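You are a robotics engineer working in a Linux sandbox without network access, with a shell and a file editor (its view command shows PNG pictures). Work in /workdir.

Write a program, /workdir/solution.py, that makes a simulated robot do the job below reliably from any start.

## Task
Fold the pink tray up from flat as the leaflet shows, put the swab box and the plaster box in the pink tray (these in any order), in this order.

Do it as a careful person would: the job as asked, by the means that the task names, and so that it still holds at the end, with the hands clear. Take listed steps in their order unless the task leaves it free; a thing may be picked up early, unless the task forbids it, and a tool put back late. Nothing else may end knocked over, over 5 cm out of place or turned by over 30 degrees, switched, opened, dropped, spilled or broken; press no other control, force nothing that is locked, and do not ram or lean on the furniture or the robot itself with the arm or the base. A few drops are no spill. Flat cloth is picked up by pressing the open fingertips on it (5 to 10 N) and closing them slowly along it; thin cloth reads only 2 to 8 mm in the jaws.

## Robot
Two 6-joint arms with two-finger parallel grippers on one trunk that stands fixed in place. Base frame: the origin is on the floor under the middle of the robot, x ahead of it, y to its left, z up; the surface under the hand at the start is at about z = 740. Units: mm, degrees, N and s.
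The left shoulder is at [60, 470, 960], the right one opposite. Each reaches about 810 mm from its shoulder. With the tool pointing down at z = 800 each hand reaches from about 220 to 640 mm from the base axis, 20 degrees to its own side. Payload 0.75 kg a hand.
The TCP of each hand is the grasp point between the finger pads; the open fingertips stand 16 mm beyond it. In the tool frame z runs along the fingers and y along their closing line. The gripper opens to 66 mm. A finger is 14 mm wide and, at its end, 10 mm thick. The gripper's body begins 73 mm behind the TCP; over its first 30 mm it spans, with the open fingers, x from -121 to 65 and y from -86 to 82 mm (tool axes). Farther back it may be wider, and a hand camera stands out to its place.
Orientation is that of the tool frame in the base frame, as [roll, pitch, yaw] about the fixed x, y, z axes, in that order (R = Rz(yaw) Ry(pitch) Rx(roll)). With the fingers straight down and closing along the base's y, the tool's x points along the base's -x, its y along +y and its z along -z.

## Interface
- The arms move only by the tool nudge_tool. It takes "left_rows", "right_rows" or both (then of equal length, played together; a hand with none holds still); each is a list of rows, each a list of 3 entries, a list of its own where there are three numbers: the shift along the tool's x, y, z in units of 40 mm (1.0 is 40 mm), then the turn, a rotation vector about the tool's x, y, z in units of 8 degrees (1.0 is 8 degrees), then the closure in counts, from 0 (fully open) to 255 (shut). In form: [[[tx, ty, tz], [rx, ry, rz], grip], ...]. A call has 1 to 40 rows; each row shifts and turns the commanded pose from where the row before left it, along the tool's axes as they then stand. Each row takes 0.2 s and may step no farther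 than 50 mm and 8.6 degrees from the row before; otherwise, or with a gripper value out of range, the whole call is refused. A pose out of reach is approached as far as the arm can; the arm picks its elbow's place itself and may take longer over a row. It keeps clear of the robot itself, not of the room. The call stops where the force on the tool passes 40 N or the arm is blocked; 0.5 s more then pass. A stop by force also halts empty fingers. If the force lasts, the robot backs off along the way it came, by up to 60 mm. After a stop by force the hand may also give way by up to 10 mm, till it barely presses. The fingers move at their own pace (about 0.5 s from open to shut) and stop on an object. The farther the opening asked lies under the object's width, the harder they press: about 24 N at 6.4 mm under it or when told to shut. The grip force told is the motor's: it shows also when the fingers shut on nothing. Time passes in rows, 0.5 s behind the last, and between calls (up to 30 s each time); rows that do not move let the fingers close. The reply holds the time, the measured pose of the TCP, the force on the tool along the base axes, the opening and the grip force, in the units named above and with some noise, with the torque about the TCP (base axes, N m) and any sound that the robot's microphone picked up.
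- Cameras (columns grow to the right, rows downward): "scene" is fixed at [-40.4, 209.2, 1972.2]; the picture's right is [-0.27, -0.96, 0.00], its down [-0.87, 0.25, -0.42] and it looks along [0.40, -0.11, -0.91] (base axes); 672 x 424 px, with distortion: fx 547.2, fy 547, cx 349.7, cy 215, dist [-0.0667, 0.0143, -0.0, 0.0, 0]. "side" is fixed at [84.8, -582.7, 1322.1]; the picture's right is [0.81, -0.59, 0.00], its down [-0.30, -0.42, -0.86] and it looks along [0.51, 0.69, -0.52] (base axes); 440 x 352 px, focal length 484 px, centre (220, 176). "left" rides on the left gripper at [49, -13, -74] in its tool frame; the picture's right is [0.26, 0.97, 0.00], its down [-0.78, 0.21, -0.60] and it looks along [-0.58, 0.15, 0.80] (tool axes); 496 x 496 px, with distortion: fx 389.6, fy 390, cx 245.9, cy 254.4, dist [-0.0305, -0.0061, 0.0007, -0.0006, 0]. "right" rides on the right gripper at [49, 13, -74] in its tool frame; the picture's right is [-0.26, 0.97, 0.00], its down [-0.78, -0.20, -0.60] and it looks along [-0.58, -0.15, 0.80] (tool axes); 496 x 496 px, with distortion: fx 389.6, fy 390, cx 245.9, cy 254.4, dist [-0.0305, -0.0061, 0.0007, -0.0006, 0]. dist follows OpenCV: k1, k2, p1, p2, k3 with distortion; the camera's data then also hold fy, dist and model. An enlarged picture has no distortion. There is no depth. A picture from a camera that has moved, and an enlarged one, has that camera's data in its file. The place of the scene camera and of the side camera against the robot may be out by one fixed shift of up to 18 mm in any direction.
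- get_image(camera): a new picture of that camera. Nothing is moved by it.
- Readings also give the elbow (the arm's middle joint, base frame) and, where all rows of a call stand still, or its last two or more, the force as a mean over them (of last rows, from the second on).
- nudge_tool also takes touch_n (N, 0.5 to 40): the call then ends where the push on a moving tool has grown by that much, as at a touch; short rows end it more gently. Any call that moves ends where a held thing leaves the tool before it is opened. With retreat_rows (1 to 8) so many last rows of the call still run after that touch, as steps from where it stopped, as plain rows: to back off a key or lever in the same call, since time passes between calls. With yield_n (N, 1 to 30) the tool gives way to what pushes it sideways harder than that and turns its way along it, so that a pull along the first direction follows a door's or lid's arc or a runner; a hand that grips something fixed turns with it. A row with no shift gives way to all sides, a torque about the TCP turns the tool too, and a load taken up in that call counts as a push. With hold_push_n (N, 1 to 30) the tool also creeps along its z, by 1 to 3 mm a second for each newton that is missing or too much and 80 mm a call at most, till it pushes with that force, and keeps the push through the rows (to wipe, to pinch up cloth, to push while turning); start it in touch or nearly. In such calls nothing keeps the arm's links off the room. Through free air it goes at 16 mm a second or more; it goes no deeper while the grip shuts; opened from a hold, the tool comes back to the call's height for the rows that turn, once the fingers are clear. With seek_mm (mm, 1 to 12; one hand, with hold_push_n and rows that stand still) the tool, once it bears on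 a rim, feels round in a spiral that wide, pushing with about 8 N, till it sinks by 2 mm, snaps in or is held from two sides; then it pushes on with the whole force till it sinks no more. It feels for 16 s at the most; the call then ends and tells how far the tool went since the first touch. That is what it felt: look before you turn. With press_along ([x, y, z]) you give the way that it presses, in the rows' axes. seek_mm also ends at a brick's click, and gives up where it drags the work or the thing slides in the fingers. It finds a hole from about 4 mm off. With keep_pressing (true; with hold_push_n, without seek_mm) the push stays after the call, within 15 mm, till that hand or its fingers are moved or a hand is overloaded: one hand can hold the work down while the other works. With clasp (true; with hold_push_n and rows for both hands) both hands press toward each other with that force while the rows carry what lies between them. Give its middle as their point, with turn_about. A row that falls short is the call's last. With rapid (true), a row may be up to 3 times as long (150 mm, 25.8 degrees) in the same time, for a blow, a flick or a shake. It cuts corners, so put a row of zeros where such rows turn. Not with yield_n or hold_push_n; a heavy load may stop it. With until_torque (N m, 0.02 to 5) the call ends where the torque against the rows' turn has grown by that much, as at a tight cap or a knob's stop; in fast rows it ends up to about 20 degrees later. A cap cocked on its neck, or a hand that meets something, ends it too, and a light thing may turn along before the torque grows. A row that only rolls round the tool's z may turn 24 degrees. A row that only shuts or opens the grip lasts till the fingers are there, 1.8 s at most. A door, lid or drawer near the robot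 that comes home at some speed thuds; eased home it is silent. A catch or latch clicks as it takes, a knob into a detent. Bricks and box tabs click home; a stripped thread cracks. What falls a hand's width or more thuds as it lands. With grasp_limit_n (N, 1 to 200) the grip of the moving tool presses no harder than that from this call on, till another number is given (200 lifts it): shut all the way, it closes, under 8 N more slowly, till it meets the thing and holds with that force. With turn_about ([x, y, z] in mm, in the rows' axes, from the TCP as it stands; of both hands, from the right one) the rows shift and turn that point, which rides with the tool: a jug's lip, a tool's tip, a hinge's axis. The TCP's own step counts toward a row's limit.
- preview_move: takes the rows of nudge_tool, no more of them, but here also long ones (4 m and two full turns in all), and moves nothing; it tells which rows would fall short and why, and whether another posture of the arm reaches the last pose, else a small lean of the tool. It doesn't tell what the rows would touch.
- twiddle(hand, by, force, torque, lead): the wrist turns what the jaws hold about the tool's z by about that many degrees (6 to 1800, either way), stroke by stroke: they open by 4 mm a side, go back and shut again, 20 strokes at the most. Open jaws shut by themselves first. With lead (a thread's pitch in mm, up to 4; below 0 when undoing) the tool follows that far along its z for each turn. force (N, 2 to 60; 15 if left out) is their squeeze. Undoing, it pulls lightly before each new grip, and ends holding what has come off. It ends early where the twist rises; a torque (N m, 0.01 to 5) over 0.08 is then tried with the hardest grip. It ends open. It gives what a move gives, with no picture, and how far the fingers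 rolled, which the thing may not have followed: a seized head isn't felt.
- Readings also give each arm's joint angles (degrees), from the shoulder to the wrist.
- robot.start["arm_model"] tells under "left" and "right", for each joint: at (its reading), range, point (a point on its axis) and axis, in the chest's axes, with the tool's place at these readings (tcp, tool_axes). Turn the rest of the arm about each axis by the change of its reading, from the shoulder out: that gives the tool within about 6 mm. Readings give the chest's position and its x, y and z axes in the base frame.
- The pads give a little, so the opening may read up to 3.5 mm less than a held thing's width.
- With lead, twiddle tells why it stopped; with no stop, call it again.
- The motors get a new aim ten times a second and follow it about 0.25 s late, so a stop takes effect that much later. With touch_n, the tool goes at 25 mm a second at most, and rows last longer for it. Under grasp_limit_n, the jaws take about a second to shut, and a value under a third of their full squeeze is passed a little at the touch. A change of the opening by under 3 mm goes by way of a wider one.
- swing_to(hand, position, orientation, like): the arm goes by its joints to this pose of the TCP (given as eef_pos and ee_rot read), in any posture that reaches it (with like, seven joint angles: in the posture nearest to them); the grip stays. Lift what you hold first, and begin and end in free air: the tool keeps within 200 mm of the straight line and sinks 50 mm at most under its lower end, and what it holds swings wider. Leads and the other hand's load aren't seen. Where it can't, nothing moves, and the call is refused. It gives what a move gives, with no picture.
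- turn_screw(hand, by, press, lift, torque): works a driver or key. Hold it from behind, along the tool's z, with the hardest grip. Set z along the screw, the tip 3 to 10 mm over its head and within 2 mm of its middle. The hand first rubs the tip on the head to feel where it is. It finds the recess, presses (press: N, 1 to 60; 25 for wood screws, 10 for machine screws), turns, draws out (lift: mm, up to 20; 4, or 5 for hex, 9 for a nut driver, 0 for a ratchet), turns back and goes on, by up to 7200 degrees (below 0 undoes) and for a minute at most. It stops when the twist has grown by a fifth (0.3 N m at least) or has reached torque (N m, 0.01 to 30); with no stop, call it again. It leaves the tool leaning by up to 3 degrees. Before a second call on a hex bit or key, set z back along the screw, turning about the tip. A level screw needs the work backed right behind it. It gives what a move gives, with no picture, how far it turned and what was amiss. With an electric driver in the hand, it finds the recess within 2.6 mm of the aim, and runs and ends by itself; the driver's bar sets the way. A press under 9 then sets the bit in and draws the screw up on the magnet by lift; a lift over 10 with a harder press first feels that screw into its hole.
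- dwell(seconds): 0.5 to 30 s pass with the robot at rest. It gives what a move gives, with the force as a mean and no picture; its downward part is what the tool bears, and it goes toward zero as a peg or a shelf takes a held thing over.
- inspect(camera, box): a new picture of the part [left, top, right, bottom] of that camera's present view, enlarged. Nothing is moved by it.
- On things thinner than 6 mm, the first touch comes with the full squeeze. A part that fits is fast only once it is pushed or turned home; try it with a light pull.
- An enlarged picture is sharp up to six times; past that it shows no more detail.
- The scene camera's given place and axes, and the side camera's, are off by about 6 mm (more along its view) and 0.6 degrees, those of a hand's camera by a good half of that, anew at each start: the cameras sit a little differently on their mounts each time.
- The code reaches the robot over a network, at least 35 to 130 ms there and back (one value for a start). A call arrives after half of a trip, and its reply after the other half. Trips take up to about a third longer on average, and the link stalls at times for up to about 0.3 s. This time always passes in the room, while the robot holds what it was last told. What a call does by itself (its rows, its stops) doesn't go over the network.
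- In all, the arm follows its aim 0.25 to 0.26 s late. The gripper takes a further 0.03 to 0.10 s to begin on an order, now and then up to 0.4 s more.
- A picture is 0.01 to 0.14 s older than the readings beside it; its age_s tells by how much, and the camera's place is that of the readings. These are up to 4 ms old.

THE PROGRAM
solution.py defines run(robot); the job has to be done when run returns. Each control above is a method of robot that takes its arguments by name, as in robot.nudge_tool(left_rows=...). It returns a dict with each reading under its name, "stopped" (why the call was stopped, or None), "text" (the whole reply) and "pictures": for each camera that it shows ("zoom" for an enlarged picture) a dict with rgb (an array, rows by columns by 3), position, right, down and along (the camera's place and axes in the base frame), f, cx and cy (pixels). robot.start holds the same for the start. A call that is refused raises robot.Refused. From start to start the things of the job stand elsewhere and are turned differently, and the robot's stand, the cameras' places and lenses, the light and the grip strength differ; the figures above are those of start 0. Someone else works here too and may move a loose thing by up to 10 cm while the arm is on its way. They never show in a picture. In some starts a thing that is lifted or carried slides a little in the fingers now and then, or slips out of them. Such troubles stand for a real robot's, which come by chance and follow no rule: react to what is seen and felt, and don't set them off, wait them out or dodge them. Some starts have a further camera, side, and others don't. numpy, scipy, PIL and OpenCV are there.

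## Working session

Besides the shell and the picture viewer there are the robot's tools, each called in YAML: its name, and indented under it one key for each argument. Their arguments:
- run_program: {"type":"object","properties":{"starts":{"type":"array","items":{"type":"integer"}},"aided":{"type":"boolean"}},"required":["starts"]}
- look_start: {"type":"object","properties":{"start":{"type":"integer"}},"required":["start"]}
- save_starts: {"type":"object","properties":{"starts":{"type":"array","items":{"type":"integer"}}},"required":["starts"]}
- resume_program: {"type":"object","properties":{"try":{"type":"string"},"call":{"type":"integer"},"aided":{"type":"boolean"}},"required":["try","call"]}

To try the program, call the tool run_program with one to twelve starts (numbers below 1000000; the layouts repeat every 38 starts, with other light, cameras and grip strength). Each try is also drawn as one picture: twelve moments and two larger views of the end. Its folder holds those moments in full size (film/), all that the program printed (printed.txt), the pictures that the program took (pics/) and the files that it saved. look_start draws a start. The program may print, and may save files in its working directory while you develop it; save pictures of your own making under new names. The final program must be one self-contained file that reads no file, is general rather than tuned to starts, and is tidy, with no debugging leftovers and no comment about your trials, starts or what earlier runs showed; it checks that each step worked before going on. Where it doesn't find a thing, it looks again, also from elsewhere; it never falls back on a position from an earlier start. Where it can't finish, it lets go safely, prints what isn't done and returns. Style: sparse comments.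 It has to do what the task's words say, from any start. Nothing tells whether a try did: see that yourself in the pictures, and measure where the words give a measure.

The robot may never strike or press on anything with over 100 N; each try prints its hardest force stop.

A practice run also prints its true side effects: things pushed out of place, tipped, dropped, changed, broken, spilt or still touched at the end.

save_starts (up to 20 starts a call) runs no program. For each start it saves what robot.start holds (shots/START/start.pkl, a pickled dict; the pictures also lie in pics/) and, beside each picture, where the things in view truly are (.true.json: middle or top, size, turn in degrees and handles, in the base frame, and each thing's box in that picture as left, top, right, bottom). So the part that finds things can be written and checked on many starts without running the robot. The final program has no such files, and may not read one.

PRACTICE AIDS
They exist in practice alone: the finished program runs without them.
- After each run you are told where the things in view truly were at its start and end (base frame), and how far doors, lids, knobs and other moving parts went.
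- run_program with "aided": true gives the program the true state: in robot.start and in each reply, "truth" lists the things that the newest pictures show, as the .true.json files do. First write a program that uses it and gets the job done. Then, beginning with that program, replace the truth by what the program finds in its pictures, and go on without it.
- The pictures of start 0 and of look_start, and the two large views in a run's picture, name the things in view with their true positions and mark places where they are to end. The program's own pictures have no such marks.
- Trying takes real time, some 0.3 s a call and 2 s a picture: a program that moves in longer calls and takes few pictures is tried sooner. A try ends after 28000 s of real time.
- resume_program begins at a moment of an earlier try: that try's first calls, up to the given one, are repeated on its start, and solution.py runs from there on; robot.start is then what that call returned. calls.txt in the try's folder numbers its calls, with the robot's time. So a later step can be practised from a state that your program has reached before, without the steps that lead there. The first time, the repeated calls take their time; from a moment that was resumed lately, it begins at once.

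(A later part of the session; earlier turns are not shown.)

```bash
cd /workdir; cat src/c_work.py | head -420
```

```text
# ---------------------------------------------------------------- strokes

BENCH_X, GRIP_DEPTH, CARRY = 382, 17, 72
FOOT = np.array([HALF_LENGTH, 0, CARD / 2])

# Place and stance of a finger that pins the blank while a box is slid off it.
ASIDE = 70, -35, -90, 15, -8

# A flap as it rolls over: outer wall, top, inner wall; the finger's reach along it, its lean and the jaws' slack.
ROLL = np.array([(33, 50, 11, 32, -2, 60), (58, 50, 10, 32, 6, 60), (80, 50, 10, 32, 10, 60),
                 (88, 58, 10, 32, 2, 60), (89, 80, 11, 32, 1, 30), (89, 97, 16, 32, 1, 12),
                 (89, 103, 30, 33, 1, 4), (90, 102, 45, 40, 0, 1), (89, 100, 56, 49, 1, 0)], float)


def slope(angle):
    return np.array([cos(angle), 0, sin(angle)])


def inward(tray, heading):
    """The tool's axis toward the tray's middle while a hand works on a flap."""
    return np.sign(-tray.axes[:, 0] @ tray.tool(heading)[:, 1]) * Y


class Hands:
    def __init__(self, body, eyes):
        self.body, self.eyes, self.move = body, eyes, body.move
        self.unseen = np.zeros(6)

    def other(self, arm):
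        return self.body.on(-arm.side)

    def let_go(self):
        for _ in range(4):
            try:
                for arm in self.body.arms:
                    arm.forget()
                for arm in sorted(self.body.arms, key=lambda arm: bool(arm.pin)):
                    if arm.opening > 0 and arm.point()[2] < TABLE + 90:
                        arm.line(opening=66)
                        arm.wait(3)
                    arm.rise(90, 8)
                    self.move()
                return self.eyes.park()
            except Trouble as trouble:
                print(f'Backing off: {trouble}')
        raise Trouble('the hands do not come free')

    def press(self, arms, force, height):
        for _ in range(6):
            for arm in arms:
                at = corner(arm.pose(arm.aim)[1])
                arm.line(np.r_[arm.point(at, arm.aim)[:2], arm.point(at)[2] - .5], at=at, push=-force * Z, rows=4, step=3)
            self.move()
            if min(arm.point()[2] for arm in arms) < TABLE + height - 20:
                break
            if all(arm.force[2] > .6 * force and abs(arm.point()[2] - arm.point(q=arm.aim)[2]) < 2 for arm in arms):
                return
        raise Trouble('the fingers do not feel what they should press on')

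    def slide(self, arms, start, goal, force):
        """Moves what the fingertips press on from one pose to another."""
        at = {arm: corner(arm.pose(arm.aim)[1]) for arm in arms}
        spot = {arm: Frame(start).local(arm.point(at[arm])) for arm in arms}
        load, lag = dict.fromkeys(arms, force), dict.fromkeys(arms, 0 * Z)
        steps = int(max(np.linalg.norm(Frame(goal)(*p) - Frame(start)(*p)) for p in spot.values()) / 6) + 1
        last, jolts = Frame(start), 0
        for k in np.r_[.2, .5, 1:steps + 1, steps, steps]:
            frame = Frame(start[:3] + (goal[:3] - start[:3]) * k / steps)
            for arm in arms:
                way, behind = ((f(*spot[arm]) - arm.point(at[arm])) * [1, 1, 0] for f in (frame, last))
                lag[arm] = np.clip(lag[arm] + .4 * behind, -5, 5)
                load[arm] += np.clip(.5 * (1.2 * force - arm.force[2]), -5, 3)
                push = -load[arm] * Z + min(k + .5, 1.5) * .35 * force * way / (np.linalg.norm(way) + 1)
                arm.line(frame(*spot[arm]) + lag[arm], at=at[arm], push=push, rows=2)
            if not self.move('force' if jolts < 2 else None):
                jolts, load, lag = jolts + 1, dict.fromkeys(arms, force), dict.fromkeys(arms, 0 * Z)
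            last = frame

    def drag(self, goal):
        tray, arms = self.eyes.tray, self.body.arms
        span = 52 if tray[3:].max() > 45 else 95
        for arm in arms:
            frame, tool = Frame(tray, arm.side), Frame(LEVEL, arm.side).tool(-90, 20, -8)
            arm.swing(frame(span, 0, 85), tool, corner(tool), 0)
            arm.line(frame(span, 0, 8), at=corner(tool), step=10)
        self.move()
        self.press(arms, 10, CARD)
        first = [arm.q for arm in arms]
        self.slide(arms, tray, goal, 7.5)
        for arm, q in zip(arms, first):
            self.eyes.touches[arm] += [q, arm.q]
        tray[:3] = goal

    def hold(self, arm, u, v, force, *stance):
        """Pins the tray's floor; gives the tray's frame as the other arm will meet it."""
        tray = Frame(self.eyes.tray, arm.side)
        tool = tray.tool(*stance)
        at = corner(tool)
        arm.swing(tray(u, v, 85), tool, at, 0)
        arm.line(tray(u, v, 12), at=at, step=12)
        arm.line(tray(u, v, CARD), at=at, step=3)
        arm.wait(1)
        arm.line(push=-force * Z, rows=5)
        self.move()
        if arm.point(at)[2] > TABLE + 12:
            raise Trouble('the holding finger does not reach the floor')
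        arm.pin = arm.aim, arm.push
        return Frame(tray.pose + 2.7 * unit((tray.origin - arm.shoulder) * [1, 1, 0]), -arm.side)

    def lift_edge(self, arm, edge, tool, at, start, end, preload, aside=0, brace=4):
        """Presses the shut fingers against a cut edge and carries it up; edge(angle) is its point and direction."""
        point, way = edge(start)
        out, height = unit(way * [1, 1, 0]), point[2] - TABLE
        below = min(height + 1.5, 16) * Z
        arm.swing(np.r_[point[:2], TABLE + 80] + 9 * out, tool(start), at, 0)
        self.move()
        arm.line(point - below + 9 * out + 11 * Z, at=at, step=12)
        arm.line(point - below + 6.5 * out, at=at, step=3)
        arm.wait(1)
        self.move()
        if height < 12:
            below = (point - arm.point(at)) * Z
        arm.line(point - below, at=at, step=2, push=aside - preload * way)
        arm.wait(1)
        self.other(arm).line(push=self.other(arm).push + brace * out - .7 * aside, rows=3)
        self.move()
        for a in np.r_[start + np.arange(1, 14, 1.4), np.arange(start + 15, end, 3), end]:
            point, way = edge(a)
            arm.line(point - below, tool(a), at, push=(aside - preload * way) * np.clip((80 - a) / 45, 0, 1))
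            if start < 28 and len(arm.plan) == 14:
                self.move()
        arm.wait(1)
        self.move()

    @staticmethod
    def wall_edge(tray, end, u):
        def edge(a, radius=WALL):
            way = np.array([0, end * cos(a), sin(a)])
            return tray.world([u, end * HALF_WIDTH, CARD / 2] + radius * way), tray.axes @ way
        return edge

    def lift_wall(self, arm, end, preload):
        holder = self.other(arm)
        tray = self.hold(holder, 16, 3, 19, -105, 35, -10) if end > 0 else self.hold(holder, 8, 15, 19, -60, 41, 15)
        edge = self.wall_edge(tray, end, 16 if end > 0 else 12)

        def tool(a):
            return tray.tool(-180, np.interp(a, [30, 80], [20 if end > 0 else 12, 24]), -3 * end)

        at = corner(tool(0), -edge(0)[1] - Z)
        self.lift_edge(arm, edge, tool, at, self.eyes.tray[WALLS[end]], 72, preload, -2 * tray.axes[:, 0], 8 + 1.5 * end)
        for a, radius in (62, 54), (48, 58), (35, 62):
            arm.line(edge(a, radius)[0], at=at, push=0 * Z, step=9)
        arm.rise(75)
        self.move()

    def fold_wall(self, arm, end):
        """Bends a raised wall far past upright and holds it there just long enough to spring back to upright."""
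        tray, start = self.hold(self.other(arm), 38, -35 * end, 13, -180, 24), self.eyes.tray[WALLS[end]]
        over, rest = (178, 10) if end > 0 else (168, 7)
        edge, tool = self.wall_edge(tray, end, 32), tray.tool(-180, 16, -3 * end)
        at = corner(tool, -edge(0)[1] - Z)
        self.lift_edge(arm, edge, lambda a: tool, at, start, max(start + 18, 90), 2 * (start < 50))
        for a in np.linspace(95, over, 11):
            arm.line(edge(a, 33)[0] + .8 * edge(a - 90)[1], tray.tool(-174, 16, end * (a - 110) / 6), at,
                     push=np.clip((a - 100) / 6, 0, 9) * edge(a + 90)[1])
        arm.wait(rest if start < 72 else 1)
        self.move()
        for a in np.linspace(over, 75, 7):
            arm.line(edge(a, 33 + (over - a) / 4)[0], at=at, push=np.clip((a - 130) / 6, 0, 9) * edge(a + 90)[1])
        arm.rise(75)
        self.move()

    def fold_ear(self, arm, end, over):
        tray, start = self.hold(self.other(arm), 48, -38 * end, 16, -180, 26), self.eyes.tray[EARS[end, arm.side]]
        start -= np.interp(start, [-45, 0], [45, 27])

        def stance(a, height):
            way, radius = np.array([-sin(a), -end * cos(a), 0]), np.interp(a, [-90, -40, 0], [23, 27, 42])
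            tool = tray.tool(-90, 4 + 16 * sin(max(a, -15)), np.clip(15 * end * cos(a), -11, 6 if end > 0 else 15))
            point = [EAR_HINGE + radius * cos(a), end * (HALF_WIDTH - radius * sin(a)), height] - .8 * way
            return tray.world(point), tool, corner(tool, .035 * tray.axes @ way)

        arm.swing(*stance(start, 85), opening=0)
        arm.line(*stance(start, 60), step=9)
        arm.line(*stance(start, 14), step=6)
        self.move()
        for a in np.linspace(start, over, int((over - start) / 7) + 2):
            arm.line(*stance(a, np.interp(a, [0, 40, 90, 165], [14, 17, 17, 8])), step=5)
            if len(arm.plan) > 13:
                self.move()
        arm.wait(1)
        self.move()
        for a in np.linspace(over, 60, 9):
            arm.line(*stance(a, 9))
        arm.rise(75)
        self.move()

    def straighten(self, arm):
        tray = self.hold(self.other(arm), 45, 0, 18, -180, 22)
        for end in 1, -1:
            tool = tray.tool(-90, 18, 4 * end)
            at = corner(tool, -end * tray.axes[:, 1]) * [1, 0, 1]
            clear = end * (HALF_WIDTH + WALL * cos(self.eyes.tray[WALLS[end]]) + 18)
            arm.swing(tray(45, clear, 75), tool, at, 0)
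            arm.line(tray(45, clear, 34), at=at, step=7)
            arm.line(tray(45, 56 * end, 34), at=at, step=4)
            arm.wait(1)
            self.move()
            arm.line(tray(45, 83 * end, 34), at=at, step=7)
            arm.rise(75)
            self.move()

    def lift_flap(self, arm, preload):
        tray, rest = self.hold(self.other(arm), -5, 0, 15, -180, 24), self.eyes.tray[FLAPS[arm.side]].cumsum()

        def edge(a):
            bent = rest + [np.interp(a, [0, 30, 75], [0, 17, 27]), np.interp(a, [0, 30, 75], [0, 24, 66]), a]
            return tray(92.3 + PANELS @ cos(bent), 0, CARD / 2 + PANELS @ sin(bent)), tray.axes @ slope(bent[2])

        out, tool = tray.axes[:, 0], tray.tool(90, -4)
        at = corner(tool, -out) * [0, 1, 1]
        self.lift_edge(arm, edge, lambda a: tool, at, 0, 75 - rest[2], preload)
        arm.line(edge(58 - rest[2])[0] + 14 * out, at=at, push=0 * Z, step=5)
        arm.rise(85)
        self.move()

    @staticmethod
    def reach(arm, tray, point, heading, lean, opening, thickness=8.5, **pace):
        """Places the tip of the finger that is nearer the tray's middle."""
        at = TIP + inward(tray, heading) * (opening / 2 + thickness)
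        arm.line(tray.world(point), tray.tool(heading, lean), at, opening, **pace)

    def roll_along(self, arm, tray, heading, path):
        for before, after in zip(path, path[1:]):
            for outer, top, inner, along, lean, slack in np.linspace(before, after, 5)[1:]:
                way, apex = outer + top + inner, FOOT + PANELS[0] * slope(outer)
                heel = 8.5 * (way > 180 - lean)
                point = apex + PANELS[1] * slope(outer + top) + (along - heel) * slope(way) + .8 * slope(way - 90)
                opening = np.clip((apex - point) @ slope(-lean) + .8 + slack, 6, 66)
                self.reach(arm, tray, point, heading, lean, opening, 8.5 - heel)
            self.move('left the tool', firm=True)

    def roll_flap(self, arm):
        """A fingertip rolls a lifted flap over the ears and down into the tray."""
        tray, path = self.hold(self.other(arm), 44, 0, 15, -180, 24), ROLL.copy()
        far, high = flap_edge(self.eyes.tray[FLAPS[arm.side]])
        low = max(high - 12, 8)
        arm.swing(tray(HALF_LENGTH + far + 14, 0, 85), tray.tool(72, 12), TIP + 8.5 * inward(tray, 72), 0)
        self.move()
        self.reach(arm, tray, [HALF_LENGTH + far + 14, 0, low], 72, 12, 0, step=7)
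        self.reach(arm, tray, [HALF_LENGTH + far - 4, 0, low], 72, 12, 0, step=4)
        self.move()
        radius, first = np.hypot(far, high), np.degrees(np.arctan2(high, far))
        for k in np.linspace(0, 1, 12)[1:]:
            lean, edge = 12 - 14 * k, (radius + k * (min(radius, 83) - radius)) * slope(first + 4 + k * (58 - first))
            self.reach(arm, tray, HALF_LENGTH * X + edge - (12 - k) * slope(90 - lean), 72 + 18 * k, lean,
                       66 * np.clip(1.5 * k - .5, 0, 1))
        self.move()
        self.roll_along(arm, tray, 90, path[:2])

        # The finger sticks where it has met the card; the rest of the path has to suit that place.
        seen = self.eyes.flap_in_hand(arm, (55, 56, 11))
        outer = seen[FLAPS[arm.side][0]]
        if outer < 38:
            raise Trouble('the flap does not rise with the finger')
        finger = Frame(seen, arm.side).local(arm.point(TIP + inward(tray, 90) * (arm.width / 2 + 8.5)))
        along = np.linalg.norm((finger - FOOT - PANELS[0] * slope(outer) - PANELS[1] * slope(outer + 56))[::2])
        path[2:-1, 3] += np.clip(along - 31, -10, 4)
        self.roll_along(arm, tray, 90, path[1:])
        self.pinch_flap(arm, tray, 90)

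    def close_flap(self, arm):
        """Straddles a flap that has sprung half open again and closes it between both fingers."""
        tray, start = self.hold(self.other(arm), 50, 0, 15, -180, 26), self.eyes.tray[FLAPS[arm.side][0]]
        pad, tool = -inward(tray, -90) / 2, tray.tool(-90, 8)
        arc = [np.maximum(FOOT + 48 * slope(a) - 11 * Z, 3 * Z) for a in np.linspace(start, 88, 12)]
        arm.swing(tray(arc[0][0] + 8, 0, 100), tool, TIP + 66 * pad, 66)
        arm.line(tray.world(arc[0] + 8 * X), at=TIP + 66 * pad, step=7)
        self.move()
        for point in arc:
            arm.line(tray.world(point), at=TIP + 66 * pad, step=4)
        self.move()
        arm.line(tray.world(arc[-1] + 4 * Z), tray.tool(-90, 42), TIP + 66 * pad)
        arm.line(tray.world(arc[-1] + 4 * Z), at=TIP + 36 * pad, opening=36, rows=5)
        self.reach(arm, tray, FOOT + [-27, 0, 47], -90, 15, 29, 0)
        self.move()
        self.roll_along(arm, tray, -90, ROLL[-4:] * [1, 1, 1, 1, 1, 0])
        self.pinch_flap(arm, tray, -90)

    def pinch_flap(self, arm, tray, heading):
        """Pinches a rolled flap's two walls together and strokes them down till the tabs click."""
        clicks = self.body.clicks

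        def then(rest, *point, **line):
            arm.line(*point, **line)
            arm.wait(rest)
            self.move('left the tool', firm=True)

        for force in 12, 17, 20:
            arm.line(tray(EAR_HINGE, 0, 12), tray.tool(heading), opening=min(arm.opening, 10), rows=6)
            then(3, opening=0)
            if arm.width > 7.5:
                then(2, tray(EAR_HINGE, 0, 13), push=8 * Z, rows=4)
            then(1, arm.point(), push=0 * Z, rows=2)
            arm.line(arm.point() - 2 * Z, push=-force * Z, rows=4)
            then(4, opening=4)
            arm.line(arm.point(), push=0 * Z, rows=3)
            then(2, opening=10)
            if self.body.clicks >= clicks + 2:
                break
        then(2, arm.point(q=arm.aim) - 8 * tray.axes[:, 0] + 8 * Z, opening=66, rows=3)
        arm.rise(85)
        self.move()

    def seat_tabs(self, arm, u, v, force):
        tray = Frame(self.eyes.tray, arm.side)
        arm.swing(tray(u, v, 80), tray.tool(-90, 2), opening=0)
        arm.line(tray(u, v, 51), step=6)
        self.move()
        self.press([arm], force, 48)
        arm.wait(2)
        self.move()
        arm.rise(75)
        self.move()

    def hover(self, arm, name, point, tool):
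        """Looks at a box from just above it and gives its pose as this hand sees it."""
        arm.swing(point + 110 * Z - 30 * tool[:, 2], tool, opening=66)
        view, box = self.eyes.from_hand(arm, point - 45 * tool[:, 2] + 15 * Z, tool), self.eyes.boxes[name]
        seen = climb(lambda box: view.score(name, box_shape(box)), box, [12, 12, 2, 0, 0, 0])
        if view.match(name, box_shape(seen)) > .4 and np.abs(seen - box).max() < 14:
            return seen
        confirmed, self.unseen = np.abs(self.unseen - box).max() < 5, box
        if confirmed:
            return box
        raise Trouble(f'the {name} is not where it was')

    def slide_box(self, name, arm, tool, goal, on_blank):
        box = self.eyes.boxes[name]
        if on_blank:
            self.hold(self.other(arm), *ASIDE[:2], 17, *ASIDE[2:])
        seen = self.hover(arm, name, Frame(box)(0, 0, box[5]), tool)
        top = Frame(seen)(0, 0, box[5]) - 8 * unit(Frame(goal).origin - Frame(box).origin)
        arm.line(top + 25 * Z, at=corner(tool), opening=0, rows=4)
        arm.line(top + 5 * Z, at=corner(tool), step=6)
        self.move()
        self.press([arm], 7, box[5])
        self.slide([arm], box, goal, 7)

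    def grasp_poses(self, box, way, lean, slot):
        box_frame, tray, height = Frame(box), Frame(self.eyes.tray), box[5] - GRIP_DEPTH
        return ((box_frame(0, 0, height), box_frame.tool(90 * way, 0, lean * way)),
                (tray(slot, 0, height + CARD), tray.tool(-90, 0, -lean)))

    def lower(self, arm, point, tool, short=GRIP_DEPTH + 3):
        arm.line(point + 12 * Z, tool, step=8)
        arm.line(point, step=4)
        arm.wait(1)
        self.move()
        if arm.point()[2] > point[2] + short:
            raise Trouble('something is in the way below the hand')

    def pack(self, name, arm, *grasp):
        box = self.eyes.boxes[name]
        point, tool = self.grasp_poses(box, *grasp)[0]
        take, put = self.grasp_poses(self.hover(arm, name, point + GRIP_DEPTH * Z, tool), *grasp)
        for height in 32, 14:
            arm.line(take[0] + (GRIP_DEPTH + height) * Z, take[1], step=6)
            arm.wait(1)
            self.move()
        self.lower(arm, *take, 8)
        arm.line(opening=24)
        arm.wait(4)
        self.move()
        if arm.width < 31:
            raise Trouble(f'the fingers missed the {name}')
        try:
            arm.line(take[0] + CARRY * Z, step=9)
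            self.move()
            arm.swing(put[0] + CARRY * Z, put[1])
            arm.wait(1)
            self.move()
            self.lower(arm, *put)
        except Trouble:
            arm.forget()
            if arm.width > 31:
                arm.rise(take[0][2] - TABLE + CARRY, 8)
                arm.swing(take[0] + CARRY * Z, take[1])
                self.lower(arm, *take)
            raise
        arm.line(opening=arm.width + 8)
        arm.wait(3)
        arm.rise(max(80, box[5] + 25), 7)
        self.move()


# ---------------------------------------------------------------- the job

# Room on the table (least u, most u, most v) for the blank, its flaps and the finger that lifts the back wall.
WORK_ROOM = np.array([(-152, 152, 117), (-228, 228, 68), (-5, 58, 157)])
EASY = 52
SHIFTS = np.array(sorted(itertools.product(range(-200, 201, 10), repeat=2), key=np.linalg.norm)[3:])


class Job:
    def __init__(self, robot):
        self.body = Body(robot)
        self.eyes = Eyes(self.body)
        self.hands = Hands(self.body, self.eyes)
        self.to_do = ['folding the tray'] + [f'packing the {name}' for name in BOXES]
        self.failures = []

    def attempt(self, stroke, *arguments):
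        """Gives the trouble that ended a stroke early, if any."""
        try:
            stroke(*arguments)
        except Trouble as trouble:
            print(f'{stroke.__name__}: {trouble}')
            self.hands.let_go()
```

```bash
cd /workdir; sed -n 420,680p src/c_work.py
```

```text
            self.hands.let_go()
            return trouble

    def distrust(self, arm, tool):
        """A way of handling a box costs more each time that it has failed."""
        return 12 * sum(arm is other and np.abs(tool - tried).max() < .3 for other, tried in self.failures)

    def look_round(self):
        self.eyes.follow_tray()
        self.eyes.survey()

    def choose_bench(self):
        """The place for the folding: within both arms' reach and clear of the things on either side."""
        offset = np.mean([arm.errors[12:14] for arm in self.body.arms], 0)
        band = MAP[np.abs(MAP[:, 0, 0] - offset[0] - BENCH_X - 30) < 110]
        crowd = np.minimum(self.eyes.cluttered(band + 50 * Z).sum(0), 6)

        def cost(y):
            return crowd @ np.exp((200 - np.abs(band[0, :, 1] - offset[1] - y)) / 35) + (y / 40) ** 2

        y = min(np.r_[-85:-19:5, 20:91:5], key=cost)
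        self.bench, self.lifter = np.r_[offset + [BENCH_X, y], -90], self.body.on(-y)

    def room(self, box, tray):
        u, v = Frame(tray, self.lifter.side).local(footprint(box)).T[:2, :, None]
        least, most, depth = WORK_ROOM[:3 if self.eyes.tray[WALLS[1]] < 19 else 2].T
        return np.max([least - u, u - most, np.abs(v) - depth], 0).min()

    def taken(self, points, name):
        """Which points lie in the other box or in the tray's walls."""
        other = next(box for key, box in self.eyes.boxes.items() if key != name)
        hit = (np.abs(Frame(other).local(points)[:, :2]) < other[3:5] / 2).all(1)
        if self.eyes.tray[3:].max() < 45:
            return hit
        reach = np.abs(Frame(self.eyes.tray).local(points)[:, :2])
        return hit | ((reach < [HALF_LENGTH + 4, HALF_WIDTH + 6]).all(1) & (reach > [INSIDE - 1, HALF_WIDTH - 3]).any(1))

    def slides(self, name, good):
        """Free places that are good and that a box can slide to, nearest first."""
        box = self.eyes.boxes[name]

        def blocked(box):
            points = footprint(box, 4)
            return (self.taken(points, name) | self.eyes.cluttered(points)).sum()

        for shift in SHIFTS:
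            goal = box + np.r_[shift, np.zeros(4)]
            path = np.linspace(box, goal, int(np.linalg.norm(shift) / 15) + 2)
            if not blocked(goal) and max(map(blocked, path)) <= blocked(box) and good(goal):
                yield goal

    def crowds_holder(self, arm, point, tool):
        holder = self.hands.other(arm)
        tray = Frame(self.eyes.tray, holder.side)
        held = holder.outline(tray(*ASIDE[:2], 0), tray.tool(*ASIDE[2:]))
        return np.linalg.norm(held - arm.outline(point, tool)[:, None], axis=2).min() < 75

    def shift_box(self, name, good):
        box, ways = self.eyes.boxes[name], []
        on_blank = self.eyes.tray[3:].max() < 45 and self.room(box, self.eyes.tray) < -4
        for goal in itertools.islice(self.slides(name, good), 6):
            tops = [Frame(place)(0, 0, box[5]) for place in (box, goal)]
            for arm, bearing, heading in itertools.product(self.body.arms, range(-90, 91, 45), range(-120, 121, 30)):
                way = arm.shoulder - tops[0]
                frame = Frame([0, 0, np.degrees(np.arctan2(way[1], way[0])) + bearing])
                for lean in range(6, 47, 5):
                    tool = frame.tool(heading - bearing, lean)
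                    if all(arm.reaches(arm.solve(top, tool, give=0), 5) for top in tops):
                        cost = lean + (abs(heading) + abs(bearing)) / 20 + np.linalg.norm(goal - box) / 4
                        cost += sum(self.eyes.risk(top, tool) for top in tops) + self.distrust(arm, tool)
                        if not (on_blank and any(self.crowds_holder(arm, top, tool) for top in tops)):
                            ways.append((cost, arm, tool, goal))
                        break
        if ways:
            _, arm, tool, goal = min(ways, key=lambda way: way[0])
            if self.attempt(self.hands.slide_box, name, arm, tool, goal, on_blank):
                self.failures.append((arm, tool))
            self.look_round()
        return bool(ways)

    def clear_room(self, tray, margin=0):
        for _ in range(8):
            in_way = [name for name, box in self.eyes.boxes.items() if self.room(box, tray) < margin]
            if not any(self.shift_box(name, lambda box: self.room(box, tray) > margin + wish)
                       for wish in (10, 4) for name in in_way):
                return

    def bring_to_bench(self):
        for _ in range(8):
            self.clear_room(self.bench, 4)
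            miss = self.eyes.tray[:3] - self.bench
            if -5 < miss[0] < 8 and abs(miss[1]) < 15 and abs(miss[2]) < 4 and self.eyes.touches[self.lifter]:
                return
            self.attempt(self.hands.drag, self.bench)
            self.look_round()
        raise Trouble('the blank does not stay where it can be folded')

    def stroke(self, stroke, *arguments, scans=(), peek=None):
        """Clears the room for a stroke on the tray, makes it and sees what came of it."""
        if (np.abs(self.eyes.tray[:3] - self.bench) > [38, 35, 10]).any() or self.eyes.tray[0] < self.bench[0] - 9:
            self.bring_to_bench()
        self.clear_room(self.eyes.tray.copy(), -3 if self.eyes.tray[WALLS[1]] < 45 else -12)
        trouble, slant = self.attempt(stroke, *arguments), None
        if peek:
            arm, spot, heading = peek
            tray = Frame(self.eyes.tray, arm.side)
            self.eyes.aside(self.hands.other(arm))
            slant = self.eyes.peek(arm, tray(*spot), tray.tool(heading))
        self.eyes.follow_tray(scans, slant)
        if trouble or self.eyes.boxes_moved():
            self.eyes.survey()
        if isinstance(trouble, OutOfReach):
            self.bring_to_bench()

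    def raise_wall(self, end):
        hinge, ears = WALLS[end], [EARS[end, side] for side in SIGNS]
        scans = [(hinge, np.arange(0, 101, 5))]
        peek = self.hands.other(self.lifter), (90, 60 * end, 0), -15
        preloads = itertools.cycle((4, 6, 3, 8, 5, 1) if end > 0 else (12, 10, 13, 8, 11, 6))
        for _ in range(10):
            if self.eyes.tray[hinge] < 19:
                self.stroke(self.hands.lift_wall, self.lifter, end, next(preloads), scans=scans, peek=peek)
                continue
            self.stroke(self.hands.fold_wall, self.lifter, end, peek=peek,
                        scans=scans + [(ears, [(a, a) for a in range(-48, 1, 4)])])
            if self.eyes.tray[hinge] > 82:
                return
        raise Trouble('a long wall does not stay up')

    def tuck_ear(self, side, end):
        hinge, over = EARS[end, side], 170
        for _ in range(5):
            angle = self.eyes.tray[hinge]
            if angle > 78:
                return
            over = min(over + (90 - angle) * (angle > 50), 184)
            self.stroke(self.hands.fold_ear, self.body.on(side), end, over, scans=[(hinge, np.arange(-40, 131, 6))])
        raise Trouble('an ear does not stay in')

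    def close_side(self, side):
        arm, hinges, clicks = self.body.on(side), FLAPS[side], self.body.clicks
        ears = [EARS[end, side] for end in SIGNS]
        look = dict(scans=[(hinges, FLAP_STATES)], peek=(arm, (140, 0, 0), 90))
        preloads = itertools.cycle((9, 7, 11, 5, 13))
        presses = [(86, 0, 14), (84, 30, 18), (84, -30, 18), (82, 0, 24), (88, 0, 24)]
        for _ in range(12):
            angles, clicked = self.eyes.tray[hinges], self.body.clicks >= clicks + 2
            closed = angles[0] > 76
            if closed and (clicked or not presses):
                self.eyes.tray[hinges + ears] = *FLAP_STATES[-1], 90, 90
                self.eyes.locked += hinges + ears
                return None if clicked else print('The tabs of one side were not heard to click home.')
            if closed:
                self.stroke(self.hands.seat_tabs, arm, *presses.pop(0), scans=look['scans'])
            elif angles.sum() > 112:
                self.stroke(self.hands.close_flap, arm, **look)
            elif flap_edge(angles)[1] < 14:
                self.stroke(self.hands.lift_flap, arm, next(preloads), **look)
            else:
                self.stroke(self.hands.roll_flap, arm, **look)
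        raise Trouble('a side does not close')

    def fold(self):
        self.eyes.park()
        self.eyes.find_tray()
        self.eyes.gauge()
        for arm in self.body.arms:
            any(self.eyes.calibrate(arm, False) for _ in range(2))
        self.eyes.survey()
        self.choose_bench()
        for arm in self.body.arms:
            for _ in range(3):
                self.bring_to_bench()
                if self.eyes.calibrate(arm, True):
                    break
            else:
                raise Trouble(f'the {arm.name} camera does not make out the blank')
        self.bench[0] = BENCH_X + np.mean([arm.errors[12] for arm in self.body.arms])
        self.bring_to_bench()
        for end in SIGNS:
            self.raise_wall(end)
        for side, end in itertools.product((1, -1), repeat=2):
            self.tuck_ear(side, end)
        for _ in range(3):
            self.stroke(self.hands.straighten, self.lifter)
            if min(self.eyes.tray[list(WALLS.values())]) > 78:
                break
        for side in self.lifter.side, -self.lifter.side:
            self.close_side(side)

    def stowed(self, name):
        box = self.eyes.boxes[name]
        return box[5] < PERCHED and self.eyes.within(footprint(box), 8).all()

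    def slots(self, name):
        """Where along the tray a box and the fingers round it have room."""
        other = next(key for key in BOXES if key != name)
        if not self.stowed(other):
            return [-38, 38]
        u = Frame(self.eyes.tray).local(footprint(self.eyes.boxes[other]))[:, 0]
        gaps = (-INSIDE, u.min()), (u.max(), INSIDE)
        return [(low + high) / 2 for low, high in gaps if high - low > self.eyes.boxes[name][3] + 24]

    def grasps(self, name, box):
        """Ways to take a box and set it into the tray, each with its cost."""
        fingers = Frame(box).world(np.array(list(itertools.product((-47, -40, -33, 33, 40, 47), (-11, 11), [0]))))
        if box[5] < PERCHED and self.taken(fingers, name).any():
            return
        for arm, way, slot in itertools.product(self.body.arms, SIGNS, self.slots(name)):
            for lean in range(0, 36, 5):
                poses = self.hands.grasp_poses(box, way, lean, slot)
                joints = [arm.solve(*pose, give=7) for pose in poses]
                if all(arm.reaches(q, 2) for q in joints):
                    tilts = [np.linalg.norm(turn_of(arm.pose(q)[1].T @ tool)) for q, (_, tool) in zip(joints, poses)]
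                    cost = lean + 3 * sum(tilts) + self.eyes.risk(*poses[0]) + 12 * (slot * arm.side < 0)
                    yield cost + self.distrust(arm, poses[0][1]), arm, way, lean, slot

    def pack(self):
        self.look_round()
        for _ in range(12):
            self.eyes.find_perched()
            outside = [name for name in BOXES if not self.stowed(name)]
            self.to_do = [f'packing the {name}' for name in outside]
            if not outside:
                return
            names = [name for name in outside if self.eyes.boxes[name][5] == PERCHED] or outside
            if not self.slots(names[0]):
                names = [name for name in BOXES if name not in outside]
            ways = [(cost, name, *way) for name in names for cost, *way in self.grasps(name, self.eyes.boxes[name])]
            best = min(ways, key=lambda way: way[0], default=[np.inf])
            if best[0] > EASY and any(self.shift_box(name, lambda box: any(
                    way[0] < EASY - 8 for way in self.grasps(name, box))) for name in names):
                continue
            if not ways:
                break
            _, name, arm, *grasp = best
            if self.attempt(self.hands.pack, name, arm, *grasp):
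                self.failures.append((arm, self.hands.grasp_poses(self.eyes.boxes[name], *grasp)[0][1]))
            self.look_round()
        raise Trouble('a box cannot be brought into the tray')


def run(robot):
    job = Job(robot)
    try:
        job.fold()
        job.to_do.pop(0)
        job.pack()
        print('The tray is folded and holds both boxes.')
    except Trouble as trouble:
        print(f'Stopped because {trouble}. Not done: {", ".join(job.to_do)}.')
        try:
            job.hands.let_go()
        except Trouble as trouble:
            print(f'At the end {trouble}.')
```

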